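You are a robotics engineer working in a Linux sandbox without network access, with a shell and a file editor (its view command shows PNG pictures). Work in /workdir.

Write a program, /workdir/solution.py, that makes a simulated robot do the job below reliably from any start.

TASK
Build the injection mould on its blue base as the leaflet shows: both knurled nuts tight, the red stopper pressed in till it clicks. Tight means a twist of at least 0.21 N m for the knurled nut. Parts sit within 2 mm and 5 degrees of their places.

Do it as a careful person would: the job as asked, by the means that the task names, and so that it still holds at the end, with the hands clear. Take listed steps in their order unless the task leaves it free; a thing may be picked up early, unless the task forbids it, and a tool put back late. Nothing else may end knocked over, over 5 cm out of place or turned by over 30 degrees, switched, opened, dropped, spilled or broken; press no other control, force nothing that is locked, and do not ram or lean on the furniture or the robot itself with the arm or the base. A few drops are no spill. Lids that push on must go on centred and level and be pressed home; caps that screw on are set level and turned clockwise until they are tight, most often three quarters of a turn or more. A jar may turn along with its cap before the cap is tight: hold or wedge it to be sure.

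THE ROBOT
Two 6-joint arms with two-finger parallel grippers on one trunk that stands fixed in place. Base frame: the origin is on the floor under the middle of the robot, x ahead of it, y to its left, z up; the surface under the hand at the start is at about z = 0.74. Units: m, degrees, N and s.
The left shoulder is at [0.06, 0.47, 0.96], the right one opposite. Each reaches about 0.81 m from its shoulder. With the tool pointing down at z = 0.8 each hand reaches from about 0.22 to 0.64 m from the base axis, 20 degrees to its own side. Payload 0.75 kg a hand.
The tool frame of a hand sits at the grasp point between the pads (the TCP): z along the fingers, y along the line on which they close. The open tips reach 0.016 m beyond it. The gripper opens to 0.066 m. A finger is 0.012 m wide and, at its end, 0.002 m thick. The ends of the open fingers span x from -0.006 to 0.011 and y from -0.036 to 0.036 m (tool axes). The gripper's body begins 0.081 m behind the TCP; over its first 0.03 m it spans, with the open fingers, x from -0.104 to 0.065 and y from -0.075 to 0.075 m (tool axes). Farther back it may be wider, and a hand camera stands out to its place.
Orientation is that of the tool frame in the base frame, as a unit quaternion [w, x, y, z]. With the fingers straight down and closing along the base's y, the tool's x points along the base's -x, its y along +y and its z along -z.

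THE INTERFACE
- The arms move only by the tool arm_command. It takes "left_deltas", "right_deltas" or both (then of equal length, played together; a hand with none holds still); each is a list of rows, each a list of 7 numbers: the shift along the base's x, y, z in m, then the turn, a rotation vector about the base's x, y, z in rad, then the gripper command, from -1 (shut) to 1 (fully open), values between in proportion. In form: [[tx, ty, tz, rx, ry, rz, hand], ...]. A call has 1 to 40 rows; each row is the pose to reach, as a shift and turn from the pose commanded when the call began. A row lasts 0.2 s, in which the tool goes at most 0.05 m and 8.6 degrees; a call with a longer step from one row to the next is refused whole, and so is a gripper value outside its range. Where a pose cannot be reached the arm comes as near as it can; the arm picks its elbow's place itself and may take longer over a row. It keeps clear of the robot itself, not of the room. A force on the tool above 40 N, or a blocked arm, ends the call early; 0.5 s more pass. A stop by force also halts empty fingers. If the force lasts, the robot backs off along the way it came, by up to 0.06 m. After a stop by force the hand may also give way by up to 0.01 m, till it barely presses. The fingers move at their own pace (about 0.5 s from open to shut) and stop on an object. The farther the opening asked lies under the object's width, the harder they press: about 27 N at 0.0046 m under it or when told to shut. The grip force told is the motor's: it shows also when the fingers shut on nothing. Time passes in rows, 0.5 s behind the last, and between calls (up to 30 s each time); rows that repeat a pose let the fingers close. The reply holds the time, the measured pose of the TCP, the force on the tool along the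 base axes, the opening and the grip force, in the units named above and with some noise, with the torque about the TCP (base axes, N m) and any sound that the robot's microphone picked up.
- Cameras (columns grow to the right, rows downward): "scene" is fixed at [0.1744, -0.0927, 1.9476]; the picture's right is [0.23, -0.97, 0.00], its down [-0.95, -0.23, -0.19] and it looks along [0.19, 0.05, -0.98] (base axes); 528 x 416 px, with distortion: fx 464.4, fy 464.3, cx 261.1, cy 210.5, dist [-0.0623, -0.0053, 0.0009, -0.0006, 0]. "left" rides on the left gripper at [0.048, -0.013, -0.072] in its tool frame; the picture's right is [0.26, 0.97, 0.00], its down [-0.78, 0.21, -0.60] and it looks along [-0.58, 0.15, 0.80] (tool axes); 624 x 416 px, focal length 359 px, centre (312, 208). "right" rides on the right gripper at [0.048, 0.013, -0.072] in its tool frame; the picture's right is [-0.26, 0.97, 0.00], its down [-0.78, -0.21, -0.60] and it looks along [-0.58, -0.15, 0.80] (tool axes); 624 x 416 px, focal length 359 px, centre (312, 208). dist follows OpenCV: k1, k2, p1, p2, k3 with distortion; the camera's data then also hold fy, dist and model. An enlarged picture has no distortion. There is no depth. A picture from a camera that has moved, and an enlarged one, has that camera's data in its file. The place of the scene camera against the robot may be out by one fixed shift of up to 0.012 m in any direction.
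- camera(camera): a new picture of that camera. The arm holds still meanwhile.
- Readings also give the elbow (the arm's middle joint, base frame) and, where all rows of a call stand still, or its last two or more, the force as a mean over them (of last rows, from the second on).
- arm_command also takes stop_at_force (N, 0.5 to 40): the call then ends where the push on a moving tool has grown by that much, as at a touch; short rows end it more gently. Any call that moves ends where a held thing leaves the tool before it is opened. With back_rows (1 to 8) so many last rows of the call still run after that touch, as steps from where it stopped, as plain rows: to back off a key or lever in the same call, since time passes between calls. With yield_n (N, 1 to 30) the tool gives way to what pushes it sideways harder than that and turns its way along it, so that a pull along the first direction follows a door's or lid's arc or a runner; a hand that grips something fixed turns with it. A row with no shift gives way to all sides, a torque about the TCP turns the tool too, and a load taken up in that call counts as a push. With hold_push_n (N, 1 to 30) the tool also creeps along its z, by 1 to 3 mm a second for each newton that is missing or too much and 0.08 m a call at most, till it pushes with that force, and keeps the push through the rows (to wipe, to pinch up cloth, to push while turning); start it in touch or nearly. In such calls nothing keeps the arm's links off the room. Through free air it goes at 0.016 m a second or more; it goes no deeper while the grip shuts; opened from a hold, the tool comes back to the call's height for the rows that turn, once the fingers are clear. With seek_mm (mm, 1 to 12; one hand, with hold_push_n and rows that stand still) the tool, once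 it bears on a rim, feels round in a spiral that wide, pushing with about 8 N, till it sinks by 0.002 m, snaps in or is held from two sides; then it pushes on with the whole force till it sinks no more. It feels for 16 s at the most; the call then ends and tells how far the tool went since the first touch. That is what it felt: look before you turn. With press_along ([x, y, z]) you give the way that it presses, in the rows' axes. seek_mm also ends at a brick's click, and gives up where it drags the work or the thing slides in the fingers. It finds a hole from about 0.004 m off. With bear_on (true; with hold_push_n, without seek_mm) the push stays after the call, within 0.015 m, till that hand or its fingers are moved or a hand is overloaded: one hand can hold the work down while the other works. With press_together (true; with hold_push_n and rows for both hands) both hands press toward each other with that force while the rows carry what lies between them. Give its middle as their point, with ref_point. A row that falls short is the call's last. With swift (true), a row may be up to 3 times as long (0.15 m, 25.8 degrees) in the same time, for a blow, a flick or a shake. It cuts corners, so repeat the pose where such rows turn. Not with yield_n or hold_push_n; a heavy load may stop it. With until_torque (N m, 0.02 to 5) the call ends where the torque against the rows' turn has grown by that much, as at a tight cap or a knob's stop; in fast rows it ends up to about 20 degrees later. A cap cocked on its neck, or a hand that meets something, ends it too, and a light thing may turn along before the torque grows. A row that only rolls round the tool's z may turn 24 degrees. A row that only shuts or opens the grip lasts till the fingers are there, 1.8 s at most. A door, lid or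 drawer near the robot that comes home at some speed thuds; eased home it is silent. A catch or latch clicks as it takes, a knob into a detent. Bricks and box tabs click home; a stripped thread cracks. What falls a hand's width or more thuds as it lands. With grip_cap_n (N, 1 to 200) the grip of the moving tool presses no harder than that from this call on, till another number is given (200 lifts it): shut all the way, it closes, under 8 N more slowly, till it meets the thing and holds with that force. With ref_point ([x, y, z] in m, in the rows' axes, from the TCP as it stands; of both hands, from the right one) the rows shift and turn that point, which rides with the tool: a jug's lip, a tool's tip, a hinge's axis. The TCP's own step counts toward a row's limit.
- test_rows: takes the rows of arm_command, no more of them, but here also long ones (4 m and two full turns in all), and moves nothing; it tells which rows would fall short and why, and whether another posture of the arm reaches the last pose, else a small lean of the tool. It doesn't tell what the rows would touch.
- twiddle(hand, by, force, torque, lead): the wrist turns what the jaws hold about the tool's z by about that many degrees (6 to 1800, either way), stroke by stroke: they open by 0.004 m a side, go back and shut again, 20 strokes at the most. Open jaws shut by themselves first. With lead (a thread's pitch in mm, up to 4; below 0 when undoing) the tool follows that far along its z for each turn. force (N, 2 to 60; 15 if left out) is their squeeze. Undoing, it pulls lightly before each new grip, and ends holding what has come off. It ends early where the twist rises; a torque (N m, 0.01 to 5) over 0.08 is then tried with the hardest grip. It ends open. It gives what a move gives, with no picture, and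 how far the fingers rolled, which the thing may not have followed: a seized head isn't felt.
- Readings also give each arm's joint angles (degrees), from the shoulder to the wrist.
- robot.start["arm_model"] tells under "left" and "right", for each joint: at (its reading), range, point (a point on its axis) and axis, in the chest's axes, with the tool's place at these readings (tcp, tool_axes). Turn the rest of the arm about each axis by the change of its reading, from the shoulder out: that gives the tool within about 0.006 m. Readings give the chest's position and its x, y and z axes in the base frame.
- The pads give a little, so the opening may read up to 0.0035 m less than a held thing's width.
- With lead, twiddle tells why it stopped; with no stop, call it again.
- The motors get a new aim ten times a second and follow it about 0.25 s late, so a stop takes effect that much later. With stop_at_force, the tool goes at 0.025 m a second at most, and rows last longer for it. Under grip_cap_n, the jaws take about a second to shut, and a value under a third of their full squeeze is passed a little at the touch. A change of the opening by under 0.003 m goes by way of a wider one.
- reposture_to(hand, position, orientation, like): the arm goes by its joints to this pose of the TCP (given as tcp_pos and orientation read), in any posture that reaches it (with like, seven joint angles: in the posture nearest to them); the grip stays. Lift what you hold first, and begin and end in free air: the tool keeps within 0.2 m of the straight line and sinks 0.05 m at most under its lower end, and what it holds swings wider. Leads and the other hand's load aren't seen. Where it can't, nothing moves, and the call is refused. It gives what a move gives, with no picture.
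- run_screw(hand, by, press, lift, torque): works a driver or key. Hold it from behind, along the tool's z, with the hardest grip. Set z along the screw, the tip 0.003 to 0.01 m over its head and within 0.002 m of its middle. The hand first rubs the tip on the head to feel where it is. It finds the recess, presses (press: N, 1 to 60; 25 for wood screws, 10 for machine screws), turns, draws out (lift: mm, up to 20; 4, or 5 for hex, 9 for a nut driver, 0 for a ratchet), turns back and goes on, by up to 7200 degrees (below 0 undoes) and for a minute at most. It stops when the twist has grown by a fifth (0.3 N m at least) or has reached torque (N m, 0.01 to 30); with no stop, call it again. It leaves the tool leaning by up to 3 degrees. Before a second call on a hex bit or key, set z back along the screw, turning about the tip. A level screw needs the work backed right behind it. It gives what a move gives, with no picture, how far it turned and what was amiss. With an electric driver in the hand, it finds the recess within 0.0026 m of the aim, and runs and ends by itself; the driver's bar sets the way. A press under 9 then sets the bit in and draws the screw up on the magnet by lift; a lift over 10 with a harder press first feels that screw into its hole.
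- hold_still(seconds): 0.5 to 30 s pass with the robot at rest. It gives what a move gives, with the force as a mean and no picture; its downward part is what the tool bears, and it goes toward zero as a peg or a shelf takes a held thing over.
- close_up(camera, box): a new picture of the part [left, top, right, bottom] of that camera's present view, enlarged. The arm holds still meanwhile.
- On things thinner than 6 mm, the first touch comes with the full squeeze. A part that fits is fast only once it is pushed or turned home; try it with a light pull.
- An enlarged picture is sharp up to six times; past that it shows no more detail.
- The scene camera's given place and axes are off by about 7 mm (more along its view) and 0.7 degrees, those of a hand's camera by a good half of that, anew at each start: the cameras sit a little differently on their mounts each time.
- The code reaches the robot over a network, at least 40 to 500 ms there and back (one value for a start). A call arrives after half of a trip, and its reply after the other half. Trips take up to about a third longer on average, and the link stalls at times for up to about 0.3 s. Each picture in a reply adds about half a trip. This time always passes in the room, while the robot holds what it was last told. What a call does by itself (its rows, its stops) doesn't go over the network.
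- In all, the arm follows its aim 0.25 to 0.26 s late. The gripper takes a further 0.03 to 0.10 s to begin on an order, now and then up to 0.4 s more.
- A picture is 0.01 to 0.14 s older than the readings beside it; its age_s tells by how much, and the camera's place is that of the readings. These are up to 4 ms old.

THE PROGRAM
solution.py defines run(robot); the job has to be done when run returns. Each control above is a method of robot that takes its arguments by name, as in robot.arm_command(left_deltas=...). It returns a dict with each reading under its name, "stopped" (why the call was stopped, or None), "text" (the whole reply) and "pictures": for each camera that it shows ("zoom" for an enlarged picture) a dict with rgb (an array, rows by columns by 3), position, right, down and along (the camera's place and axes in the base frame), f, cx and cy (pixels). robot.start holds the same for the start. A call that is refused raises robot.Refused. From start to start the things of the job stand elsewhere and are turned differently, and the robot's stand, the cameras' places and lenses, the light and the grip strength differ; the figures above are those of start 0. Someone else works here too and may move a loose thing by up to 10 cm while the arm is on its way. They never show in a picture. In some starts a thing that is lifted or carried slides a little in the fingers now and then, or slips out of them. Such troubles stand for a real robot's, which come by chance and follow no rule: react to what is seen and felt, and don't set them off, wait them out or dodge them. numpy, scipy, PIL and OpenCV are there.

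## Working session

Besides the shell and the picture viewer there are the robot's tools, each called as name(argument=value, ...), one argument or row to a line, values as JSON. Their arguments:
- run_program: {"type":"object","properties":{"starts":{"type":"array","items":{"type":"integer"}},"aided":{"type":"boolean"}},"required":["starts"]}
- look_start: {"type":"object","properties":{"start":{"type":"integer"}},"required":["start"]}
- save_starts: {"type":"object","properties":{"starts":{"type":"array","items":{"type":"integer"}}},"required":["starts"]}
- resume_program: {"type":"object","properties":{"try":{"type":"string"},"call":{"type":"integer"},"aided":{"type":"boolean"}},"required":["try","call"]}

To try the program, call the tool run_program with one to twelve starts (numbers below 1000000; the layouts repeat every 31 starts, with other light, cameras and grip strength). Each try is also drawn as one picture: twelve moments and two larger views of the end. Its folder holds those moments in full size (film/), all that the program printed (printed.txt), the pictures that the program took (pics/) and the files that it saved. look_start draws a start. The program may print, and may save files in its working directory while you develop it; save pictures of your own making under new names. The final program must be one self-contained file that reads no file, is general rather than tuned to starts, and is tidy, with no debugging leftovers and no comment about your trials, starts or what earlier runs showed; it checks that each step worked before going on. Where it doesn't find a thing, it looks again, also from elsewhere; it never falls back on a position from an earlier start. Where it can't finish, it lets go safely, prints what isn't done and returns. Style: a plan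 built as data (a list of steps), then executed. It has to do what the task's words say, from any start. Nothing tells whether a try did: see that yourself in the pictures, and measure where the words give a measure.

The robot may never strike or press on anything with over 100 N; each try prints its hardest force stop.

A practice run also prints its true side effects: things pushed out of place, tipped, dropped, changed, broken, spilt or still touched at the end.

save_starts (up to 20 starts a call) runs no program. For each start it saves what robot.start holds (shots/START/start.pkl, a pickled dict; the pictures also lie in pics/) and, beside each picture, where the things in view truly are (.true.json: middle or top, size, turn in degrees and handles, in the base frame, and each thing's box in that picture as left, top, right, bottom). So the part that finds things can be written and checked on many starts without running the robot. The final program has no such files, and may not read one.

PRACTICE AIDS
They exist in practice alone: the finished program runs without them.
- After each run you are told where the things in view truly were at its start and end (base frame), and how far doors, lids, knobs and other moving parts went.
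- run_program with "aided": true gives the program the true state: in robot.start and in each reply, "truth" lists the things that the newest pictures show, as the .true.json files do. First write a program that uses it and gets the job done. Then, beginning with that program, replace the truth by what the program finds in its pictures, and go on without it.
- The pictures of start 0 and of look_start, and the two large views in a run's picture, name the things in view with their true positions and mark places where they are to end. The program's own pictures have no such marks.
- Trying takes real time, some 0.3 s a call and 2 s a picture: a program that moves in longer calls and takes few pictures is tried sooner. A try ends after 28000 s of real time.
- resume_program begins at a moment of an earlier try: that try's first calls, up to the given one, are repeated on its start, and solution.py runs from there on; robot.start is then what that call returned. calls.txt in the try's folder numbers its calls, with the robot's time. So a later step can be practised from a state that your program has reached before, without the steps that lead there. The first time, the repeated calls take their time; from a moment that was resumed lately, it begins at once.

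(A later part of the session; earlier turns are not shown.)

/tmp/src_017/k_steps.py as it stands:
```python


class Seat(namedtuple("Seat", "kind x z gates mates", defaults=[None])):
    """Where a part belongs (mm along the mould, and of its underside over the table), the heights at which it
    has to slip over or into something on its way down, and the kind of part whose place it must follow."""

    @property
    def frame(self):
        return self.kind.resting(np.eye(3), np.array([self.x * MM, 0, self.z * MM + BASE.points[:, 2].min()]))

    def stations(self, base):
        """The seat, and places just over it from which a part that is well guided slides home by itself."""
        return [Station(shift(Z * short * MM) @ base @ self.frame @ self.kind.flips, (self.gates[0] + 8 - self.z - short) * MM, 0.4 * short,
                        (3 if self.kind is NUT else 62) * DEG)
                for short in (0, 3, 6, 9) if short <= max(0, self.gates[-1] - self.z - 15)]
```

```bash
cd /workdir; cat src/h_arm.py src/i_plan.py
```

```text
# ---------------------------------------------------------------- moving an arm

OPEN = 66 * MM
ROW = (47 * MM, 8.2 * DEG)  # how far the tool may shift and turn in one row


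class Trouble(Exception):
    """A step did not go as planned."""


class Arm:
    """Moves an arm along paths of joint readings, leading its soft joints by their droop and friction."""

    SPRINGS = np.array([43, 265, 227, 78, 37, 10.4])                 # N m for each radian that a joint lies off its aim
    FRICTION = np.array([0.32, 0.13, 0.44, 0.11, 0.08, 0.31]) * DEG  # how far a joint trails its aim
    BINDING = np.array([0, 0.108, 0, 0, 0, 0]) * DEG                 # and how much farther for each N m on it
    BORNE = np.array([0, 0.21, 0.41, 0, 0.7, 0])                     # the share of the links' weight that causes no droop

    def __init__(self, robot, hand):
        self.robot, self.hand, self.sight = robot, hand, Sight(robot.start, hand)
        self.linkage = self.sight.linkage
        self.rest = pose(hand_turn(0), self.linkage.shoulder + [0.2, 0, 0.07])
        self.partner, self.opening, self.heard = None, OPEN, ""
        self.held, self.grip, self.girth = None, None, None  # the kind of part in the hand, its pose in the tool's frame, its width
        self.read(robot.start)
        self.origin = self.tool[:3, 3]  # where the last move began

    @property
    def load(self):
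        return self.held.mass if self.held else 0.0

    @property
    def tool(self):
        return self.sight.tool(self.q, self.load)

    @property
    def carried(self):
        return self.tool @ self.grip

    @property
    def cargo(self):
        """Points on the held part, in the tool's frame."""
        return carry(self.grip, self.held.points[::2]) if self.held else np.zeros((0, 3))

    def angles(self, tool):
        return self.sight.readings_for(tool, self.load)

    def read(self, reply, aim=None):
        """Takes in the reply to a move. One that was stopped leaves both arms adrift: their aims are only roughly known."""
        self.reply, self.q, self.width = reply, self.linkage.read(reply, self.hand), reply[self.hand + "_grip_width"]
        self.aim, self.adrift = (self.q, True) if aim is None or reply["stopped"] else (aim, self.adrift)
        if aim is not None and reply["stopped"]:
            self.partner.read(reply)
        self.heard += "".join(line for line in reply.get("text", "").splitlines() if line.startswith("heard"))

    def reposture(self, q):
        """Goes there by the joints, after which the commanded pose is known."""
        tool, side = self.linkage.tool(q), self.linkage.side
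        self.read(self.robot.reposture_to(
            hand=self.hand, position=tool[:3, 3].tolist(), orientation=np.roll(Rotation.from_matrix(tool[:3, :3]).as_quat(), 1).tolist(),
            like=np.insert(q * [side, 1, 1, side, 1, side] / DEG, 2, 0).tolist()))
        self.aim, self.adrift = q, False

    def lead(self, path):
        """The aims that make the joints pass through the readings of the path, and a last one to settle on."""
        aims = []
        for step, q in zip(np.diff([self.q, *path], axis=0).round(6), path):
            torques = self.linkage.torques(q, self.load) - self.BORNE * self.linkage.torques(q)
            aims.append(q + (self.FRICTION + self.BINDING * np.abs(torques)) * np.sign(step) - torques / self.SPRINGS)
        return aims + aims[-1:]

    def follow(self, path):
        self.origin = self.tool[:3, 3]
        drive({self: self.lead(path)})
        note("    follow", self.hand, len(path), "miss", (gap(self.linkage.tool(self.q), self.linkage.tool(path[-1]))[:3] / MM).round(1), (self.q - path[-1]) / DEG, "F", self.reply[self.hand + "_ft_force"], "w %.1f" % (self.width / MM), self.reply.get("heard", ""))
        if self.has_lost():
            raise Trouble(f"the {self.held.name} slipped out of the fingers")

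    def has_lost(self):
        return self.held is not None and self.width < max(0.5 * self.girth, self.girth - 6 * MM)

    def line(self, start, end):
        """The readings along the straight way between two poses."""
        return np.array([self.angles(nudge(start, share * gap(end, start))) for share in np.linspace(0, 1, 9)])

    def glide(self, goal, speed=0.5):
        """Goes straight to a pose. Sticky joints that need hardly move are left at rest, and the wrist makes up for them."""
        path = self.line(self.tool, goal)
        idle = np.abs(path - self.q).max(0) < np.array([0.13, 0.1, 0.4, 0, 0, 0.25]) * DEG
        weighted = np.sqrt(stiffness(0.1, 0.1, 0.3, 1, 1, 1)) @ self.linkage.jacobian(path[-1])
        path[:, ~idle] += (path - self.q)[:, idle] @ (np.linalg.pinv(weighted[:, ~idle]) @ weighted[:, idle]).T
        path[:, idle] = self.q[idle]
        self.follow(self.timed(path, speed))

    def bring(self, frame, speed=0.5):
        """Takes the held part straight to a pose."""
        self.glide(frame @ inv(self.grip), speed)

    def settle(self, goal, tolerance, reach=0.0):
        """Aims at a pose again and again until the tool, and what is within reach of it, lies over its place."""
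        for slack in np.linspace(1, 1.6, 14):
            self.glide(goal, 0.3)
            miss = gap(self.tool, goal)
            if norm(miss[:2]) + 0.7 * reach * abs(miss[5]) < slack * tolerance:
                break
        note("   settled", slack, miss / np.repeat([MM, DEG], 3))

    def rise(self, height):
        self.glide(shift(height * Z) @ self.tool)
        self.moor()

    def moor(self):
        if self.adrift:
            self.reposture(self.lead([self.q])[0])

    def timed(self, path, speed=1.0):
        """Spreads rows along a path so that the tool starts and stops gently."""
        tools = [self.linkage.tool(q) for q in path]
        steps = np.array([gap(a, b) for a, b in zip(tools[1:], tools)])
        efforts = np.max([np.linalg.norm(steps[:, :3], axis=1) / ((0.03 if self.held else 0.036) * speed),
                          np.linalg.norm(steps[:, 3:], axis=1) / (7 * DEG * speed), np.abs(np.diff(path, axis=0))[:, :3].max(1) / (7 * DEG)], 0)
        passed = np.r_[0, np.cumsum(efforts + 1e-6)]
        for count in itertools.count(1):
            rows = np.arange(count)
            paces = np.minimum(np.minimum(0.3 * (rows + 1), 0.06 * (count - rows) ** 2), 1)
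            if paces.sum() >= passed[-1]:
                return list(np.transpose([np.interp(np.cumsum(paces) / paces.sum(), passed / passed[-1], joint) for joint in np.transpose(path)]))

    def bear_down(self, force):
        """Presses straight down with about that force (N) on what the tool rests on."""
        give = self.linkage.jacobian(self.q).T @ [0, 0, -force, 0, 0, 0] / self.SPRINGS
        self.follow([self.q + share * give for share in np.linspace(0, 1, 3 + int(force / 2))[1:]])

    def roll(self, angle, **limit):
        """Turns the last joint alone to that reading; tells whether it was stopped on the way."""
        axis, way = self.linkage.tool(self.aim)[:3, 2], angle - self.aim[5]
        rows = [self.row(np.r_[0, 0, 0, turn * axis]) for turn in np.linspace(0, way, int(abs(way) / (23 * DEG)) + 2)[1:]]
        self.read(self.robot.arm_command(**{self.hand + "_deltas": rows}, **limit), np.r_[self.aim[:5], angle])
        note("    roll %d" % (angle / DEG), "at %.1f" % (self.q[5] / DEG), self.reply[self.hand + "_moment"], self.reply[self.hand + "_ft_force"], "w %.1f" % (self.width / MM), self.tool[:3, 3] / MM, self.reply["stopped"], self.heard)
        return bool(self.reply["stopped"])

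    def tighten(self, enough):
        """Turns what the fingers hold clockwise until it bears enough torque, they slip, or the stroke ends; gives the torque borne."""
        torques, borne = [0], 0
        for _ in range(24):
            self.roll(self.aim[5] + (3 if borne > enough / 2 else 6) * DEG)
            torques.append(self.reply[self.hand + "_moment"][2])
            borne = max(borne, np.mean(torques[-2:]))
            if borne > enough or np.mean(torques[-2:]) < borne - 0.1:
                break
        self.roll(self.q[5])
        return borne

    def row(self, way):
        return [*way.round(7).tolist(), float(2 * self.opening / OPEN - 1)]

    def set_jaws(self, opening):
        if self.opening != min(opening, OPEN):
            self.opening = min(opening, OPEN)
            drive({self: [self.aim]})

    def shoot(self, box=None):
        if box is None:
            return Shot(self.robot.camera(camera=self.hand)["pictures"][self.hand], self.q, self.width)
        return Shot(self.robot.close_up(camera=self.hand, box=[int(edge) for edge in box])["pictures"]["zoom"], self.q, self.width)

    def look(self, box=None):
        return self.sight.view(self.shoot(box), self.load)


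def both_arms(robot):
    left, right = Arm(robot, "left"), Arm(robot, "right")
    left.partner, right.partner = right, left
    return [left, right]


def drive(aims):
    """Plays equally many aims of one arm or both, in as many calls as it takes."""
    arms, moments = list(aims), []
    for before, after in itertools.pairwise(np.array([[arm.aim for arm in arms], *zip(*aims.values())])):
        steps = np.array([gap(arm.linkage.tool(b), arm.linkage.tool(a)) for arm, a, b in zip(arms, before, after)])
        rows = int((np.linalg.norm(steps.reshape(-1, 2, 3), axis=2) / ROW).max()) + 1
        moments += list(np.linspace(before, after, rows + 1)[1:])
    while moments:
        ways = np.array([[gap(arm.linkage.tool(aim), arm.linkage.tool(arm.aim)) for arm, aim in zip(arms, moment)] for moment in moments[:40]])
        count = np.argmax(np.r_[np.linalg.norm(ways[..., 3:], axis=2).max(1) > 150 * DEG, True])
        reply = arms[0].robot.arm_command(**{arm.hand + "_deltas": [arm.row(way) for way in ways[:count, k]] for k, arm in enumerate(arms)})
        for arm, aim in zip(arms, moments[count - 1]):
            arm.read(reply, aim)
        if reply["stopped"]:
            raise Trouble("the arm was stopped: " + reply["stopped"])
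        moments = moments[count:]


# ---------------------------------------------------------------- planning grasps and ways

PLAY = 10 * MM     # how much wider than a part the fingers open for it
REGRASP = 2.5      # the cost of putting a part down and taking it up again
NEVER = 1e3        # the cost of what cannot be done

Grasps = namedtuple("Grasps", "poses girths costs")
Station = namedtuple("Station", "frames rise cost lean", defaults=[62 * DEG])  # equal poses of a part, how far it must rise from there
Move = namedtuple("Move", "arm girth pick target frame")  # the tool's pose at the pick; the next station, and the part's pose there


def box_skin(ranges, step):
    grid = np.stack(np.meshgrid(*[np.linspace(a, b, int((b - a) / step) + 2) for a, b in ranges]), -1).reshape(-1, len(ranges))
    return grid[np.isclose(grid[:, :, None], ranges).any((1, 2))]


@functools.lru_cache(None)
def body_points(side):
    """Points on the gripper behind its fingers: rail, camera and its stalk, motor, bracket and wrist."""
    camera = side * 14.5 + np.array([-13, 13])
    boxes = (((-24, 18), (-77, 77), (-100, -72)), ((40, 66), camera, (-93, -67)), ((18, 40), camera / 2, (-95, -76)),
             ((-42, 15), (-25, 25), (-140, -87)), ((-125, -60), (-35, 35), (-150, -97)), ((-60, 35), (-40, 40), (-230, -140)))
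    return np.vstack([box_skin(box, 10 if box[2][1] > -90 else 14) for box in boxes]) * MM


@functools.lru_cache(None)
def finger_points(girth):
    """Points on the space that the fingers sweep as they close on a part."""
    sections, points = np.vstack([FINGER, (-75, -22, 18, 8, 30)])[::-1], []
    for z in (*range(16, -10, -3), *range(-12, -75, -7)):
        back, front, inner, outer = (np.interp(z, sections[:, 0], column) for column in sections.T[1:])
        ring = box_skin(((back, front), (girth / 2 / MM + inner + 1, (girth + PLAY) / 2 / MM + outer)), 6)
        points += [np.c_[ring * [1, side], np.full(len(ring), z)] for side in (-1, 1)]
    return np.vstack(points) * MM


def grasp(point, lean, behind=4 * MM, pad=TIP[0]):
    """The tool's pose with the point between its pads, that far behind their tips."""
    return pose(hand_turn(0, lean), point) @ shift((-pad, 0, behind - TIP[2]))


@functools.lru_cache(None)
def grasps_of(kind):
    """The ways to hold a part across its y axis, a spacer block across its x axis too, and a short round part by its ends."""
    bottom, top = kind.shape.rods[-1][3:] if kind.round else np.array([-0.5, 0.5]) * kind.size[2]
    sides = [(0, 2 * kind.shape.rods[-1][2] if kind.round else kind.size[1])] + [(90, kind.size[0])] * (kind is SPACER)
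    leans = np.arange(-45, 46, 5) if kind.plate else np.arange(-180, 180, 5)
    depths = [(depth, behind) for depth, behind in ((3, 2), (3.5, 3.5), (5.5, 4), (8, 2), (8, 6), (10, 4), (11, 6.5), (20, 4))
              if depth * MM < 0.56 * (top - bottom)] + list(itertools.product((12, 22, 32), (-1, 0.2, 1.5))) * (kind is PIN)
    asides = (0, -8, 8, -16, 16, -22, 22) if kind.plate else (0,)
    found = []
    for (turn, girth), lean, (depth, behind), aside in itertools.product(sides, leans, depths, asides):
        point = (aside * MM, 0, top - depth * MM if abs(lean) <= 90 else bottom + depth * MM)
        found.append((pose(rot(Z * turn * DEG)) @ grasp(point, lean * DEG, behind * MM, 0 if kind is NUT else TIP[0]), round(girth, 4),
                      8 / (depth + behind) + 0.4 * max(0, 2 - behind) + abs(aside) * (0.01 + 0.15 * kind.mass) + 0.3 * (girth > 0.03)))
    if kind.round and 0.015 < kind.size[2] < 0.04:
        found.append((pose(rot(X * 90 * DEG)) @ grasp(0 * X, 0, 3 * MM), round(kind.size[2], 4), 1.5))
    return Grasps(*map(np.array, zip(*found)))


def tool_costs(arm, tools, girths, rise, relief=None, most=62 * DEG):
    """How awkward each of these poses of the tool is for the arm, and, given the relief, how tight."""
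    linkage = arm.linkage
    q = linkage.angles(tools) - linkage.errors[:6]
    slack = np.minimum(linkage.slack(tools), linkage.slack(shift(Z * rise) @ tools))
    lean, skewed = np.arccos(np.clip(-tools[..., 2, 2], -1, 1)), np.abs(tools[..., 2, 1])
    spare = np.minimum(q - linkage.limits[:, 0], linkage.limits[:, 1] - q)
    possible = (spare > np.array([8, 1, 8, 70, 8, 10]) * DEG).all(-1) & (q[..., 4] > 14 * DEG)
    possible &= (slack > 0.006) & (lean < most) & (skewed < 0.5)
    cramped = 0.012 / np.maximum(linkage.slack(tools), 0.006) + 4 * np.maximum(30 * DEG - q[..., 4], 0) + 15 * np.maximum(4 * DEG - spare[..., 1], 0)
    costs = np.where(possible, 0.6 * lean + 3 * skewed + cramped + 0.12 * np.abs(q[..., 5]), NEVER)
    for girth in np.unique(girths) if relief else ():
        chosen = possible & (girths == girth)
        for points, margin, least, cost in ((finger_points(girth), 1.5, 0.7 * MM, NEVER), (body_points(linkage.side), 4, 3 * MM, NEVER),
                                            (finger_points(girth), 6, 0, 0.6), (body_points(linkage.side), 12, 8 * MM, 0.5)):
            costs[chosen] += cost * (relief.clearance(tools[chosen], points, margin) < least)
            chosen &= costs < NEVER
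    return costs


def route(arms, kind, stations, goals, relief):
    """The first move on the cheapest way of a part from the first station to one of the goals, or None."""
    grasps = grasps_of(kind)

    def rate(station, relief=None):
        tools = (station.frames[:, None] @ kind.spins).reshape(-1, 1, 4, 4) @ grasps.poses
        return tools, np.array([tool_costs(arm, tools, grasps.girths, station.rise, relief, station.lean) for arm in arms]) + (grasps.costs + station.cost) / 2

    checked = {0: rate(stations[0], relief)}
    costs = np.array([(checked.get(k) or rate(station))[1].min(1).ravel() for k, station in enumerate(stations)])
    while True:
        totals, ways, options = np.r_[0, np.full(len(stations) - 1, NEVER)], [[0]] * len(stations), []
        for _ in range(4):
            taken = totals[:, None] + costs
            brought = taken.min(0) + costs + REGRASP
            totals, ways = brought.min(1), [ways[before] + [k] for k, before in enumerate(taken.argmin(0)[brought.argmin(1)])]
            options += [(totals[goal], ways[goal]) for goal in goals]
        total, way = min(options, default=(NEVER, []))
        if total >= NEVER:
            return None
        if all(k in checked for k in way):
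            arm, index = divmod((costs[0] + costs[way[1]]).argmin(), len(grasps.costs))
            pick, place = (tools[own[arm, :, index].argmin(), index] for tools, own in (checked[0], checked[way[1]]))
            note("  route", kind.name, way, total, arms[arm].hand, "lean %d %d" % tuple(angle_between(t[:3, 2], -Z) / DEG for t in (pick, place)), "slack %d %d" % tuple(arms[arm].linkage.slack(t) / MM for t in (pick, place)), "roll %d %d" % tuple(arms[arm].angles(t)[5] / DEG for t in (pick, place)), "tip", carry(grasps.poses[index], [0.0025, 0, 0.016]) / MM, "checked", len(checked), len(stations))
            return Move(arms[arm], grasps.girths[index], pick, way[1], place @ inv(pick) @ stations[0].frames[0])
        for k in set(way) - set(checked):
            checked[k] = rate(stations[k], relief)
            costs[k] = checked[k][1].min(1).ravel()


def cheapest_pose(arm, stations, relief):
    """The best pose at one of the stations for the part as the arm holds it now, or None."""
    options = [(NEVER, None)]
    for station in stations:
        frames = (station.frames[:, None, None] @ arm.held.flips[:, None] @ arm.held.spins).reshape(-1, 4, 4)
        costs = tool_costs(arm, shift(3 * MM * Z) @ frames @ inv(arm.grip), arm.girth, station.rise, relief, station.lean + 3 * DEG)
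        options.append((costs.min() + station.cost, frames[costs.argmin()]))
    return min(options, key=lambda option: option[0])[1]


def dragged(frame, point, step, count):
    """The poses of a plate as a point of it is drawn on by so many equal steps."""
    frames = [frame]
    for _ in range(count):
        lever = frames[-1][:3, :3] @ point * [1, 1, 0]
        frames.append(shift(step) @ about(carry(frames[-1], point), np.cross(lever, step) / (0.039 ** 2 + lever @ lever)) @ frames[-1])
    return np.array(frames)


def drag_for(arms, kind, frame, bench, relief):
    """How shut fingers in a hole can draw a plate to where it can be grasped: the arm, its two poses, and the plate's new pose."""
    grasps = grasps_of(kind)
    handy = grasps.poses[grasps.costs < grasps.costs.min() + 0.4]

    def ease(frame, relief=None):
        tools = (frame @ kind.spins[:, None] @ handy).reshape(-1, 4, 4)
        return min(tool_costs(arm, tools, grasps.girths[0], 0.03, relief, 22 * DEG).min() for arm in arms)

    options, floor = [], TABLE + (10 if frame[2, 3] - kind.size[2] / 2 > TABLE + 2 * MM else 2) * MM
    for x, way in itertools.product(kind.hooks, spokes(24)):
        hole = np.array([x * MM, 0, np.sign(frame[2, 2]) * (kind.size[2] / 2 - 6 * MM)])
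        frames = dragged(frame, hole, 0.01 * way, 12)
        fouled = [np.sum(relief.under(carry(end, kind.points), 5) > floor) for end in frames]
        for count, end in enumerate(frames[1:], 1):
            if fouled[count] > 0.9 * fouled[count - 1] or not on_table(carry(inv(bench), end[:3, 3]), 0.022):
                break
            uneven = np.ptp(relief.under(end[:3, 3] + 0.015 * spokes(8))) > MM or relief.under(end[:3, 3]) != relief.under(frame[:3, 3])
            flat = kind.resting(level(end)[:3, :3], np.r_[end[:2, 3], relief.under(end[:3, 3])])
            options.append((ease(flat) + 0.03 * count + uneven + 0.01 * fouled[count], flat, carry(frame, hole), carry(end, hole) + 0.006 * way))
    turns = np.array([pose(hand_turn(yaw * DEG, lean * DEG)) for yaw in range(0, 360, 15) for lean in range(0, 41, 5)]) @ shift(-TIP)
    drags = [(NEVER, None)]
    for cost, end, *places in sorted(options, key=lambda option: option[0])[:40]:
        cost += ease(end, relief) - ease(end)
        for arm in arms:
            costs = sum(tool_costs(arm, shift(place) @ turns, 0.0, 0.02, relief) for place in places) / 2
            drags.append((cost + costs.min(), (arm, *(shift(place) @ turns[costs.argmin()] for place in places), end)))
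    note("  drag", len(options), min(drag[0] for drag in drags))
    return min(drags, key=lambda drag: drag[0])[1]


def pillar_hold(arm, base, site, relief):
    """The tool's pose against the base for drawing it by the pillar on the arm's own side, or None."""
    outward = np.sign(-arm.linkage.side * base[1, 0])
    holds = np.array([pose(rot(Z * (heading(-outward * X) + yaw * DEG)), 0.058 * outward * X) @ grasp(z * Z, lean * DEG, 8 * MM)
                      for yaw in range(-70, 71, 10) for lean in range(25, 61, 5) for z in (-0.01, 0.005, 0.02, 0.035)])
    costs = tool_costs(arm, base @ holds, PILLAR + 6 * MM, 0.03, relief) + tool_costs(arm, site @ holds, PILLAR, 0.03) + 20 * holds[:, 2, 3]
    note("  hold", costs.min(), holds[costs.argmin()][:3, 2:].T.ravel())
    return holds[costs.argmin()] if costs.min() < NEVER / 2 else None


def free_stations(kind, bench, relief):
    """Places where the part could rest on the table or a tray, near either arm and between them."""
    places = np.stack(np.mgrid[0.24:0.66:0.015, -0.56:0.62:0.015, 0:1], -1).reshape(-1, 3)
    places[:, 2] = relief.under(places)
    places = places[(relief.under(places, 12) < TABLE + 0.01) & on_table(carry(inv(bench), places), 0.02 + kind.size.max() / 2)]
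    crowded = sum(relief.under(places[:, None] + radius * spokes(16), 12).max(1) > TABLE + 0.06 for radius in (0.03, 0.05, 0.07))
    stations = []
    for turn in itertools.chain(*lies(kind)):
        footprint = places[:, None] + box_skin([(-size / 2 - 0.004, size / 2 + 0.004) for size in kind.size], 0.012) @ turn.T
        lowest = relief.under(footprint).min(1) + MM
        costs = NEVER * (relief.under(footprint, 8).max(1) > lowest) + 0.7 * (relief.under(footprint, 24).max(1) > TABLE + 0.01) + 0.2 * crowded
        unsteady = kind in (SPRUE, STOPPER) and turn[2, 2] > 0.5
        for anchor in [(x, side * y) for x, y in ((0.42, 0.27), (0.36, 0.1), (0.46, 0.11), (0.42, 0.04)) for side in (-1, 1)]:
            best = (costs + 8 * np.linalg.norm((places[:, :2] - anchor) * [0.6, 1], axis=1)).argmin()
            if costs[best] < NEVER:
                stations.append(Station(kind.resting(turn, places[best])[None], 0.03, costs[best] + 1.5 * unsteady))
                costs[best] = NEVER
    return stations


def way_to(arm, goal, relief):
    """The rows that take the tool up, across just clear of all that is in the way, and down to the goal."""
    points = np.vstack([body_points(arm.linkage.side), finger_points(round(arm.width, 3)), finger_points(round(arm.opening, 3)), arm.cargo])
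    shares = np.linspace(0, 1, 41)
    direct = np.array([arm.sight.tool(q, arm.load) for q in arm.q + shares[:, None] * (arm.angles(goal) - arm.q)])
    inward = (arm.linkage.shoulder - direct[:, :3, 3]) * [1, 1, 0] * np.minimum(4 * np.minimum(shares, 1 - shares), 1)[:, None]
    options = []
    for detour in (0, 0.08, 0.16, 0.28):
        tools = direct.copy()
        tools[:, :3, 3] += detour * inward
        need = np.maximum(0.018 - relief.clearance(tools, points, 18), 0)
        lift = np.minimum(np.maximum.accumulate(need), np.maximum.accumulate(need[::-1])[::-1])
        passed = np.r_[0, np.cumsum([norm(gap(a, b) * [1, 1, 0, 0.3, 0.3, 0.3]) for a, b in zip(tools[1:], tools)])]
        lift = (lift - 0.6 * np.maximum(np.abs(passed - passed[:, None]) - 0.02, 0)).max(1)
        tools[:, 2, 3] += lift
        options.append((lift.max() + 0.25 * detour, tools))
    tools = min(options, key=lambda option: option[0])[1]
    legs = [(arm.line(arm.tool, tools[0]), 0.7), ([arm.angles(tool) for tool in tools], 1.0), (arm.line(tools[-1], goal), 0.6)]
    return [q for leg, speed in legs if np.ptp(leg, axis=0).max() > 0.2 * DEG for q in arm.timed(leg, speed)] or [arm.angles(goal)]
```

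```bash
cd /workdir; cat src/j_scene.py src/k_steps.py src/l_look.py
```

```text
# ---------------------------------------------------------------- what is known of the bench

class Part:
    """A loose part. One that was seen only just now is recognised again more readily."""

    def __init__(self, kind, frame, fresh=False):
        self.kind, self.frame, self.fresh = kind, frame, fresh


class Scene:
    """The fixed things, the mould as far as it is built, the loose parts, and those that are missing."""

    def __init__(self, bench, leaflet):
        self.bench, self.floors = bench, [(bench.trays.blocks(), np.eye(4))]
        self.fixtures = [(bench.trays.pegs(), np.eye(4)), (LEAFLET, leaflet)]
        self.base, self.placed = None, False  # the pose of the mould's base, and whether it stands within easy reach
        self.fitted = []                      # the seats that are filled
        self.loose = [Part(PIN, PIN.resting(np.eye(3), place)) for place in bench.pins]
        self.missing = [Part(kind, None) for kind in KINDS + TWINS if kind is not PIN]
        self.decoys = [carry(leaflet, y * Y) for y in np.linspace(-0.21, 0.21, 19)]  # places where a part only seems to be

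    def mould(self):
        shape = Shape().join(BASE.shape, np.eye(4))
        for seat in self.fitted:
            shape.join(seat.kind.shape, seat.frame)
        return shape

    def standing(self):
        """The base's pose, set flat on the table."""
        return BASE.resting(level(self.base)[:3, :3], np.r_[self.base[:2, 3], TABLE])

    def target(self, seat):
        return level(self.base @ seat.frame)

    def parts(self, but=None):
        """The kind and the pose of each part whose place is known."""
        built = [(BASE, np.eye(4))] + [(seat.kind, seat.frame) for seat in self.fitted]
        return ([(kind, self.base @ frame) for kind, frame in built if not self.lacks(BASE)]
                + [(part.kind, part.frame) for part in self.loose if part is not but])

    def things(self, but=None):
        return self.fixtures + [(kind.shape, frame) for kind, frame in self.parts(but)]

    def relief(self, but=None, also=()):
        return Relief(self.floors + self.things(but) + list(also))

    def seat(self, part, seat):
        self.loose.remove(part)
        self.fitted.append(seat)

    def unseat(self, seat):
        """Counts a fitted part as loose again, and gives it."""
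        self.fitted.remove(seat)
        self.loose.append(Part(seat.kind, self.target(seat), True))
        return self.loose[-1]

    def seats_of(self, kind):
        return [seat for seat in self.fitted if seat.kind is kind]

    def lacks(self, kind):
        return any(part.kind is kind for part in self.missing)

    def lose(self, part):
        self.loose = [other for other in self.loose if other is not part]
        self.missing.append(part)
        self.decoys += [part.frame[:3, 3]] * part.fresh

    def search(self, views, parts, least=LIKELY):
        """Takes up those of the missing parts that the views show; they may lie on other parts."""
        paints = {part.kind.paint for part in parts}
        floors = [(kind.shape.blocks(), frame) for kind, frame in self.parts() if not kind.round and kind.paint not in paints]
        others = [(kind.shape if kind.round or kind.paint in paints else kind.shape.pegs(), frame) for kind, frame in self.parts()]
        known = self.fixtures + [(shape, frame) for shape, frame in others if shape.solids()]
        for kind, frame, merit in Search(views, self.bench.frame, self.floors + floors, known, self.decoys).find([part.kind for part in parts]):
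            note("found", kind.name, frame[:3, 3] / MM, "tilt %d" % (angle_between(frame[:3, 2], Z) / DEG), merit, **(dict(view=views[-1].frame, items=[(kind.name, frame)]) if len(parts) < 3 else {}))
            if merit >= least:
                self.missing.remove(next(part for part in parts if part.kind is kind and part in self.missing))
                if kind is BASE:
                    self.base, self.placed = BASE.like(frame, frame if self.base is None else self.base), False
                else:
                    self.loose.append(Part(kind, frame, len(parts) < 4))

    def lane(self, site):
        """The floor that the base sweeps on its way to a site, with a margin, as a tall thing."""
        corners = np.array([(x, y, z) for x, y in pair(0.104, 0.064) for z in (-0.06, -0.04)])
        return Shape().hull(np.vstack([carry(frame, corners) for frame in (self.base, site)]) / MM), np.eye(4)

    def in_lane(self, site):
        planes = self.lane(site)[0].hulls[0][1]
        planes = planes[np.abs(planes[:, 2]) < 0.5]
        return [part for part in self.loose if (carry(part.frame, part.kind.points) @ planes[:, :3].T + planes[:, 3]).max(1).min() < 0]

    def site_cost(self, arms, site):
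        """How awkward it is to build at a site: the plates that go deep and both nuts need an upright hand."""
        total = 0
        for x, z, favoured, weight in ((0, 0.1, 0, 3), (-0.058, 0.145, 1, 1), (0.058, 0.145, 1, 1)):
            tool = pose(DOWN, np.r_[carry(site, x * X)[:2], TABLE + z])
            total += weight * min(0.015 / max(arm.linkage.slack(tool) - 0.004, 1e-4) + 0.7 * (k != favoured) for k, arm in enumerate(arms))
        return total

    def best_site(self, arms):
        """Where between the trays the mould is best built; None if it does well where it stands."""
        base, corners, sites = self.standing(), np.array([(x, y, 0) for x, y in pair(0.09, 0.05)]), []
        for x, y, yaw in itertools.product(np.arange(-0.145, 0.02, 0.012), np.arange(-0.03, 0.031, 0.01), (-102, -96, -90, -84, -78)):
            local = pose(rot(Z * yaw * DEG), (x, y, base[2, 3] - TABLE))
            if off_trays(carry(local, corners)).min() > 0.009 and on_table(carry(local, corners), 0.012).all():
                sites.append(BASE.like(self.bench.frame @ local, base))
        options = [(self.site_cost(arms, site) + 0.3 + 0.15 * len(self.in_lane(site)) + norm(gap(site, base)), site)
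                   for site in sorted(sites, key=lambda site: self.site_cost(arms, site))[:60]]
        return min([(self.site_cost(arms, base), None)] + options, key=lambda option: option[0])[1]


class Seat(namedtuple("Seat", "kind x z gates")):
    """Where a part belongs (mm along the mould, and of its underside over the table), and the heights at
    which it has to slip over or into something on its way down."""

    @property
    def frame(self):
        return self.kind.resting(np.eye(3), np.array([self.x * MM, 0, self.z * MM + BASE.points[:, 2].min()]))

    def stations(self, base):
        """The seat, and places just over it from which a part that is well guided slides home by itself."""
        return [Station(shift(Z * short * MM) @ base @ self.frame @ self.kind.flips, (self.gates[0] + 8 - self.z - short) * MM, 0.4 * short,
                        (3 if self.kind is NUT else 62) * DEG)
                for short in (0, 3, 6, 9) if short <= max(0, self.gates[-1] - self.z - 15)]


# ---------------------------------------------------------------- looking

# Poses from which an arm surveys the bench: ahead of and inward from its shoulder, height, inward yaw, lean.
SURVEY = ((0.27, 0.02, 1.03, 0, -20), (0.27, 0.20, 1.03, 0, -20), (0.30, 0.34, 1.03, 0, -20), (0.24, 0.40, 1.03, 10, -12),
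          (0.36, 0.42, 1.0, 20, 5), (0.38, 0.27, 0.98, -70, 0), (0.45, 0.22, 1.0, 0, -3), (0.46, 0.0, 1.0, 0, -7),
          (0.42, -0.03, 0.98, 80, -10))
MOULD_PRIOR = stiffness(4, 4, 1.5, 0.3, 0.3, 1)


class Watcher:
    """Moves the arms about, and keeps what is known of the bench up to date by their cameras."""

    def __init__(self, robot):
        self.robot, self.arms, self.scene = robot, [], None
        self.asides = itertools.cycle((0, 0.04, -0.04, 0.02, -0.02))  # each survey looks from other places

    def survey(self):
        """Each arm's shots of the whole bench."""
        shots, aside = [[], []], next(self.asides)
        for arm, own in zip(self.arms, shots):
            side, foot = arm.linkage.side, arm.linkage.shoulder * [1, 1, 0]
            arm.opening = OPEN
            for x, y, z, yaw, lean in SURVEY:
                tool = pose(hand_turn(side * (yaw * DEG - 8 * aside), lean * DEG), foot + [x, side * (y - aside), z])
                arm.follow(arm.timed(arm.line(arm.tool, tool)))
                own.append(arm.shoot())
            arm.follow(arm.timed(arm.line(arm.tool, arm.rest)))
        return shots

    def search_survey(self, shots):
        views = [anchored(arm.sight.view(shot), self.scene.bench) for arm, own in zip(self.arms, shots) for shot in own]
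        self.scene.search(views, list(self.scene.missing))

    def take_stock(self):
        """Calibrates arms and cameras on the trays, and finds the parts."""
        self.arms, self.scene = both_arms(self.robot), None
        for arm in self.arms[::-1]:
            arm.reposture(arm.angles(arm.rest))
        shots = self.survey()
        bench = calibrate([arm.sight for arm in self.arms], shots)
        if bench is None:
            raise Trouble("the trays were not made out")
        self.scene = Scene(bench, find_leaflet([arm.sight.view(shot) for arm, own in zip(self.arms, shots) for shot in own], bench.frame))
        self.search_survey(shots)
        if self.scene.missing:
            self.search_survey([first + second for first, second in zip(shots, self.survey())])

    def need(self, kind):
        """Looks over the whole bench again unless the base, or a loose part of that kind, is known."""
        def known():
            return not self.scene.lacks(kind) or any(part.kind is kind for part in self.scene.loose)

        if not known():
            self.park()
            self.search_survey(self.survey())
        if not known():
            raise Trouble(f"the {kind.name} was not found")

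    def look_down(self, place, turn, distance):
        """Looks at a place with the nearer arm, from about that far (degrees) round it."""
        arm = min(self.arms, key=lambda arm: norm(place - arm.linkage.shoulder) + 0.1 * norm(place - arm.tool[:3, 3]))
        eye, outward = arm.sight.mount[:3, 3], heading(place - arm.linkage.shoulder)
        turns, leans = np.mgrid[-105:106:15, -15:31:5].reshape(2, -1)
        tools = np.array([pose(hand_turn(outward + a * DEG, b * DEG), place) for a, b in zip(turns, leans)])
        tools = tools @ shift(distance * unit(eye - 0.03 * Z) - eye)
        costs = tool_costs(arm, tools, OPEN, 0, self.scene.relief()) + np.abs(turns - turn) / 50
        self.park(arm)
        if costs.min() < NEVER:
            self.travel(arm, tools[costs.argmin()], OPEN)
        return arm

    def look_for(self, part):
        """Looks from three sides about the place where a part went missing."""
        place, views, part.frame = np.r_[part.frame[:2, 3], TABLE + 0.01], [], None
        for turn, least in ((0, None), (75, SURE), (-75, LIKELY)):
            if part in self.scene.missing:
                views.append(anchored(self.look_down(place, turn, 0.32).look(), self.scene.bench))
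                if least:
                    self.scene.search(views, [part], least)

    def travel(self, arm, goal, opening=None):
        """Takes the tool to a pose over all that is in the way; the fingers open on the way if there is room for it."""
        relief = self.scene.relief()
        arm.moor()
        if opening is not None and relief.clearance(arm.tool, finger_points(OPEN), 30) > 0.003:
            arm.opening = min(opening, OPEN)
        arm.follow(way_to(arm, goal, relief))
        if opening is not None:
            arm.set_jaws(opening)

    def park(self, but=None):
        for arm in self.arms:
            if arm is not but and norm(gap(arm.tool, arm.rest)[:3]) > 0.03:
                self.travel(arm, arm.sight.tool(np.r_[arm.angles(arm.rest)[:5], np.clip(arm.q[5], -0.8, 0.8)]))

    def foreseen(self, arm, q):
        """A view with the geometry that the camera has at those readings."""
        return arm.sight.view(Shot(self.robot.start["pictures"][arm.hand], q, arm.width), arm.load)

    def close_view(self, arm, points, border=0.015):
        """A picture enlarged around the points."""
        whole = self.foreseen(arm, arm.q)
        pixels = whole.pixels(points)
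        size = np.ptp(pixels, axis=0) + 2 * border * whole.focal / norm(points.mean(0) - whole.eye)
        share = max(*(size / whole.size), 0.25)
        if share > 0.75:
            return arm.look()
        corner = np.clip((pixels.min(0) + pixels.max(0) - share * whole.size) / 2, 0, (1 - share) * whole.size)
        return arm.look(np.r_[corner, corner + share * whole.size])

    def clear_of_things(self, arm, tool, relief=None):
        """The pose, raised as far as it takes to keep the hand and what it holds well off everything."""
        points = np.vstack([arm.cargo, finger_points(round(arm.width, 3)), body_points(arm.linkage.side)])
        return shift(Z * max(0.014 - (relief or self.scene.relief()).clearance(tool, points, 6), 0)) @ tool

    def vantage(self, arm, over, point):
        """A pose near over from which the camera, past the held part, tells best where a point of the mould is."""
        scene, options = self.scene, []
        mould, relief = scene.mould(), scene.relief()
        lever = np.c_[np.eye(3), skew(scene.base[:3, 3] - point)] * np.array([[1], [1], [0.3]])
        for aside in np.vstack([0 * X, 0.025 * spokes(8), 0.05 * spokes(8), 0.075 * spokes(8)]):
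            tool = self.clear_of_things(arm, shift(aside) @ over, relief)
            if not options or tool_costs(arm, tool, 0, 0) < NEVER:
                trace = Trace(self.foreseen(arm, arm.angles(tool)), mould, scene.base, [(arm.held.shape, tool @ arm.grip)])
                slopes = trace.slopes(scene.base)
                spread = np.trace(lever @ np.linalg.solve(slopes.T * trace.weight @ slopes / 6 + MOULD_PRIOR, lever.T))
                options.append((spread + (0.006 * norm(gap(tool, over))) ** 2 + (0.3 * MM) ** 2 * aside.any(), tool))
        note("  vantage", options[0][0] ** 0.5 / MM, min(o[0] for o in options) ** 0.5 / MM, gap(min(options, key=lambda option: option[0])[1], over)[:3] / MM)
        return min(options, key=lambda option: option[0])[1]

    def confirm(self, arm, part, spread=0.008):
        """Looks at a loose part from nearby and sets its pose right."""
        kind, scene, view = part.kind, self.scene, arm.look()
        screens = nearby(scene.things(part), part.frame[:3, 3], 0.15)
        tilt = 0.7 if np.abs(part.frame[2, :3]).max() > 0.9995 else 4
        found = locate(kind.shape, part.frame, view, stiffness(5, 5, 1, tilt, tilt, 5), spread, screens)
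        if kind is PIN:  # it mirrors its surroundings, so that only a faint outline tells
            merit, least = found.score, 0.18
        else:
            merit, least = merit_of(kind, found, [view], Relief(scene.floors + screens)), 0.3 if part.fresh or kind in (NUT, SPRUE) else 0.45
        note("  confirm", kind.name, merit, gap(found.frame, part.frame) / np.repeat([MM, DEG], 3), view=view.frame, items=[(kind.name, found.frame)])
        if merit < least:
            scene.lose(part)
            raise Trouble(f"the {kind.name} is not where it was")
        lying_pin = kind is PIN and part.frame[2, 2] < 0.9
        part.frame = kind.like(head_first(found.frame, [view], screens)[1] if lying_pin else found.frame, part.frame)

    def check_grip(self, arm):
        """Looks how the part lies in the fingers; tells whether it could be made out."""
        kind, prior = arm.held, stiffness(2, 0.5, 1.5, 1.5, 6, 1.5, axes=arm.tool)
        view = self.close_view(arm, carry(arm.carried, kind.points))
        screens = [(self.scene.mould().pegs(), self.scene.base)]
        fits = [locate(kind.shape, arm.carried, view, prior, 0.005, screens)]
        if fits[0].score < 0.62 or norm(gap(fits[0].frame, arm.carried) * [1, 1, 1, 0.04, 0.04, 0.04]) > 2 * MM:
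            for sunk, turned in itertools.product((0, 5, 10), (0, -10, 10, -25, 25)):
                guess = shift(-sunk * MM * Z) @ arm.tool @ about(0.7 * TIP, Y * turned * DEG) @ arm.grip
                found = locate(kind.shape, guess, view, prior, 0.005, screens, 1)
                fits.append(found._replace(score=found.score - 0.03))
        found = max(fits, key=lambda f: f.score)
        note("  grip", kind.name, found.score, gap(inv(arm.tool) @ found.frame, arm.grip) / np.repeat([MM, DEG], 3), view=view.frame, items=[(kind.name, found.frame)])
        if found.score > 0.35:
            arm.grip = inv(arm.tool) @ found.frame
        return found.score > 0.35

    def sight_mould(self, arm, screens=(), slightly=False):
        """Sets the mould's pose right by a new picture, which it gives back."""
        scene, view = self.scene, arm.look()
        screens = [(arm.held.shape, arm.carried)] if arm.held else screens
        if slightly:
            found = fit(scene.mould(), scene.base, [view], stiffness(0.5, 0.5, 0.3, 0.1, 0.1, 0.2), None, screens, (6, 4, 3))
        else:
            found = locate(scene.mould(), scene.standing(), view, MOULD_PRIOR, 0.008, screens)
        note("  mould", found.score, found.support, gap(found.frame, scene.base if slightly else scene.standing()) / np.repeat([MM, DEG], 3), view=view.frame, items=[("mould base", found.frame)] + [(s.kind.name, found.frame @ s.frame) for s in scene.fitted])
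        if found.score > 0.35:
            scene.base = found.frame
        elif not slightly:
            scene.lose(Part(BASE, scene.base))
            raise Trouble("the mould is not where it was")
        return view
```

```bash
cd /workdir; cat src/m_hand.py src/z_main.py
```

```text
# ---------------------------------------------------------------- handling

def between_pads(kind, frame):
    """A part's pose in the tool's frame once the closing fingers have centred it and set it square."""
    if kind.round and abs(frame[1, 2]) < 0.7:
        turn = swing(frame[:3, 2], frame[:3, 2] * [1, 0, 1])
    else:
        across = frame[:3, np.abs(frame[1, :3]).argmax()]
        turn = swing(across, Y * across[1])
    return pose(rot(turn) @ frame[:3, :3], frame[:3, 3] * [1, 0, 1])


def top_of(kind, frame):
    return carry(frame, kind.points)[:, 2].max()


class Handler(Watcher):
    """Takes, puts down and drags things."""

    def approach(self, arm, part, tool, opening):
        """Looks at a part from over a pose, and goes down to that pose as the part truly lies."""
        kind, before = part.kind, part.frame
        up, depth = unit(Z - tool[:3, 1] * tool[2, 1]), top_of(kind, before) - carry(tool, TIP)[2]
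        self.park(arm)
        self.travel(arm, shift(up * (depth + 0.022)) @ tool, opening or OPEN)
        self.confirm(arm, part)
        change = gap(part.frame, before)
        if norm(change[:3]) > 0.006 or norm(change[3:]) > 6 * DEG:
            raise Trouble(f"the {kind.name} has moved")
        tool, arm.opening = part.frame @ inv(before) @ tool, min(opening, OPEN)
        arm.settle(shift(up * (depth + 0.006)) @ tool, 2 * MM)
        for _ in range(2):
            arm.glide(tool, 0.25)
            if gap(arm.tool, tool)[2] < 1.8 * MM:
                return
            tool = shift(-MM * Z) @ tool
        if gap(arm.tool, tool)[2] > 2 * MM + max(3 * MM, 0.35 * depth):
            raise Trouble(f"the fingers did not get down at the {kind.name}")

    def pick(self, part, move):
        arm, kind = move.arm, part.kind
        self.approach(arm, part, shift(-1.5 * MM * Z * (kind is PIN)) @ move.pick, move.girth + PLAY)
        grip = between_pads(kind, inv(arm.tool) @ part.frame)
        arm.set_jaws(0)
        note("  gripped", kind.name, arm.width / MM, "of", move.girth / MM, arm.reply[arm.hand + "_grasp_force"])
        if not -4.5 * MM < arm.width - move.girth < 2 * MM:
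            self.scene.lose(part)
            arm.set_jaws(move.girth + PLAY)
            raise Trouble(f"the fingers missed the {kind.name}")
        self.scene.loose.remove(part)
        arm.held, arm.grip, arm.girth = kind, grip, move.girth

    def open_hand(self, arm, frame):
        """Lets go of the held part, which should come to rest at that pose."""
        self.scene.loose.append(Part(arm.held, frame))
        arm.held = None
        arm.set_jaws(arm.girth + PLAY)
        return self.scene.loose[-1]

    def withdraw(self, arm, part):
        arm.set_jaws(arm.girth + PLAY)
        arm.rise(top_of(part.kind, part.frame) - carry(arm.tool, TIP)[2] + 0.024)
        return part

    def release(self, arm, frame):
        return self.withdraw(arm, self.open_hand(arm, frame))

    def put_down(self, arm, frame):
        self.travel(arm, shift(0.03 * Z) @ frame @ inv(arm.grip))
        self.check_grip(arm)
        if tool_costs(arm, shift(3 * MM * Z) @ frame[None] @ inv(arm.grip), arm.girth, 0, self.scene.relief(), 70 * DEG)[0] >= NEVER:
            frame = arm.held.resting(arm.carried[:3, :3], np.r_[frame[:2, 3], carry(frame, arm.held.points)[:, 2].min()])
        arm.bring(shift(0.006 * Z) @ frame)
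        arm.bring(shift(-0.0015 * Z) @ frame, 0.12)
        self.confirm(arm, self.release(arm, frame))

    def shift_part(self, part, zone):
        """Puts a part somewhere outside a zone; tells whether there was a way to."""
        scene = self.scene
        stations = [Station(part.frame[None], 0.03, 0)] + free_stations(part.kind, scene.bench.frame, scene.relief(part, [zone]))
        move = route(self.arms, part.kind, stations, range(1, len(stations)), scene.relief(part))
        if move:
            self.pick(part, move)
            self.put_down(move.arm, move.frame)
        return move is not None

    def drag_plate(self, part):
        """Draws a plate by one of its holes to where it can be grasped; tells whether there was a way to."""
        drag = drag_for(self.arms, part.kind, part.frame, self.scene.bench.frame, self.scene.relief(part))
        if drag:
            arm, start, end, frame = drag
            self.approach(arm, part, start, 0)
            before, part.frame = part.frame, frame
            arm.glide(end, 0.2)
            arm.glide(shift(gap(end, arm.tool)[:3] * [0.8, 0.8, 0]) @ end, 0.2)
            arm.follow([arm.q])
            note("  dragged", gap(end, start)[:3] / MM, gap(arm.tool, end)[:3] / MM, gap(frame, before)[5] / DEG)
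            arm.glide(shift(0.01 * Z - 0.025 * arm.tool[:3, 2]) @ arm.tool)
            part.fresh = False
            self.scene.lose(part)
            self.look_for(part)
        return drag is not None

    def free_part(self, part):
        """Makes a part easier to grasp; tells whether there was a way to."""
        around = Shape().rod(part.kind.size.max() / MM + 100, 0, 30), shift(part.frame[:3, 3])
        others = sorted(self.scene.loose, key=lambda other: norm(gap(other.frame, part.frame)[:3]))[1:]
        near = [other for other in others if nearby([(other.kind.shape, other.frame)], part.frame[:3, 3], part.kind.size.max() / 2 + 0.04)]
        return self.drag_plate(part) or any(self.shift_part(other, around) for other in near)

    def draw_base(self):
        """Clears a lane and draws the base by its pillars to where both arms reach it with upright hands."""
        scene = self.scene
        self.need(BASE)
        site = scene.best_site(self.arms)
        note("site", None if site is None else site[:3, 3] / MM, "from", scene.base[:3, 3] / MM)
        if site is not None and any(self.shift_part(part, scene.lane(site)) for part in scene.in_lane(site)):
            return
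        holds = {arm: None if site is None else pillar_hold(arm, scene.standing(), site, scene.relief()) for arm in self.arms}
        if all(hold is not None for hold in holds.values()):
            self.park()
            self.tow({arm: self.grasp_pillar(arm, hold) for arm, hold in holds.items()}, site)
            for arm in self.arms:
                arm.set_jaws(PILLAR + 6 * MM + PLAY)
                arm.glide(shift(0.03 * Z - 0.03 * arm.tool[:3, 2]) @ arm.tool)
            self.sight_mould(arm)
            if norm(gap(scene.base, site)[:2]) > 0.012:
                raise Trouble("the base did not get to its site")
        scene.placed = True

    def grasp_pillar(self, arm, hold):
        """Takes hold of a pillar at about that pose against the base; gives the pose that came of it."""
        scene = self.scene
        self.travel(arm, shift(0.03 * Z) @ scene.base @ hold @ shift(-0.03 * Z), PILLAR + 6 * MM + PLAY)
        self.sight_mould(arm)
        arm.glide(scene.base @ hold)
        arm.set_jaws(0)
        if abs(arm.width - PILLAR) > 4 * MM:
            raise Trouble("the fingers missed the pillar")
        return inv(scene.standing()) @ arm.tool

    def tow(self, holds, site):
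        start, self.scene.base = self.scene.standing(), site
        way = gap(site, start)
        count = int(norm(way[:3]) / 0.012 + norm(way[3:]) / (4 * DEG)) + 4
        shares = (1 - np.cos(np.pi * np.arange(1, count + 1) / count)) / 2
        drive({arm: arm.lead([arm.angles(nudge(start, share * way) @ hold) for share in shares]) for arm, hold in holds.items()})
        for _ in range(3):
            lags = {arm: np.clip(gap(site @ hold, arm.tool)[:3], -0.012, 0.012) * [1, 1, 0] for arm, hold in holds.items()}
            note("  lags", *[lag / MM for lag in lags.values()], *[arm.reply[arm.hand + "_ft_force"] for arm in holds])
            if max(map(norm, lags.values())) < 0.004:
                break
            drive({arm: [arm.linkage.angles(shift(share * lag) @ arm.linkage.tool(arm.aim)) for share in (0.3, 0.6, 0.9, 0.9)]
                   for arm, lag in lags.items()})
        drive({arm: arm.lead([arm.q] * 2) for arm in holds})

    def recover(self):
        """After a trouble: frees and lifts the hands, puts down what they hold, and looks for what has gone missing."""
        scene = self.scene
        for arm in self.arms:
            if arm.has_lost():
                back = arm.origin - arm.tool[:3, 3]
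                scene.lose(Part(arm.held, shift(unit(back) * min(0.1, 0.7 * norm(back))) @ arm.carried))
                arm.held = None
            if not arm.held and arm.opening < arm.width - 2 * MM:
                arm.set_jaws(arm.width + PLAY)
            if arm.adrift or scene.relief().clearance(arm.tool, finger_points(round(arm.width, 3)), 12) < 0.01:
                arm.rise(0.025)
        for arm in self.arms:
            if arm.held:
                stations = free_stations(arm.held, scene.bench.frame, scene.relief())
                frame = cheapest_pose(arm, stations, scene.relief())
                if frame is None:
                    frame = min((station.frames[0] for station in stations), key=lambda frame: norm(gap(frame, arm.rest)[:3]))
                    frame = arm.held.resting(arm.carried[:3, :3], np.r_[frame[:2, 3], carry(frame, arm.held.points)[:, 2].min()])
                self.put_down(arm, frame)
        for part in list(scene.missing):
            if part.frame is not None:
                self.look_for(part)


# ---------------------------------------------------------------- the plan

Step = namedtuple("Step", "words act is_done")
TRIES = 14  # how often a step is taken up at most, counting each move that only brings a part nearer


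def fitting(words, skill, *seat):
    seat = Seat(*seat)
    return Step(words, functools.partial(skill, seat=seat), lambda scene: seat in scene.fitted)


PLAN = [
    Step("find the trays and the parts", Fitter.take_stock, bool),
    Step("draw the base within easy reach", Fitter.draw_base, lambda scene: scene.placed),
    fitting("put the first spacer block on its pillar", Fitter.put_in, SPACER, -58, 18, (126, 107, 27)),
    fitting("put the second spacer block on its pillar", Fitter.put_in, SPACER, 58, 18, (126, 107, 27)),
    fitting("put the ejector plate on the guide pins", Fitter.put_in, EJECTOR, 0, 18, (60,)),
    fitting("stand the first ejector pin on its head", Fitter.stand_in_recess, PIN, -17, 24, (28,)),
    fitting("stand the second ejector pin on its head", Fitter.stand_in_recess, PIN, 17, 24, (28,)),
    fitting("put the retainer plate over the pins", Fitter.put_in, RETAINER, 0, 28, (87, 60)),
    fitting("put the first return spring on its guide pin", Fitter.put_in, SPRING, -34, 37.8, (61,)),
    fitting("put the second return spring on its guide pin", Fitter.put_in, SPRING, 34, 37.8, (61,)),
    fitting("put the core plate on the pillars", Fitter.put_in, CORE, 0, 60.8, (126, 107, 87)),
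    fitting("put the first core insert into its pocket", Fitter.put_in, INSERT, -17, 68.8, (87, 77)),
    fitting("put the second core insert into its pocket", Fitter.put_in, INSERT, 17, 68.8, (87, 77)),
    fitting("lay the cavity plate on the core plate", Fitter.lay_centred, CAVITY, 0, 76.8, (126, 87)),
    fitting("put the first guide bush on its pillar", Fitter.put_in, BUSH, -58, 76.8, (126, 107, 97)),
    fitting("put the second guide bush on its pillar", Fitter.put_in, BUSH, 58, 76.8, (126, 107, 97)),
    fitting("put the top plate on the bushes", Fitter.put_in, TOP, 0, 96.8, (126, 108)),
    fitting("screw the first knurled nut tight", Fitter.screw_on, NUT, -58, 108.8, (126,)),
    fitting("screw the second knurled nut tight", Fitter.screw_on, NUT, 58, 108.8, (126,)),
    fitting("put the sprue bush into the top plate", Fitter.put_in, SPRUE, 0, 90.8, (109, 97)),
    fitting("put the locating ring round the sprue bush", Fitter.put_in, RING, 0, 108.8, (123,)),
    fitting("press the stopper in till it clicks", Fitter.press_in, STOPPER, 0, 115.8, (123,)),
]


def open_steps(fitter):
    return [step for step in PLAN if fitter.scene is None or not step.is_done(fitter.scene)]


def attempt(act, fitter):
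    """Tells whether an act went through without trouble."""
    try:
        act(fitter)
    except (Trouble, fitter.robot.Refused, np.linalg.LinAlgError) as trouble:
        print("Trouble:", trouble)
        note("TROUBLE", repr(trouble))
        return False
    return True


def run(robot):
    fitter, tries = Fitter(robot), Counter()
    while (steps := open_steps(fitter)) and tries[steps[0]] < TRIES:
        tries[steps[0]] += 1
        note("STEP", steps[0].words, tries[steps[0]], state=_dump(fitter))
        if not attempt(steps[0].act, fitter) and fitter.scene:
            any(attempt(Fitter.recover, fitter) for _ in range(3))
    note("END", state=_dump(fitter))
    for _ in range(3):
        if fitter.scene is None or attempt(Fitter.recover, fitter) and attempt(Fitter.park, fitter):
            break
    print("\n".join("Not done: " + step.words for step in steps) or "The mould is built.")
```

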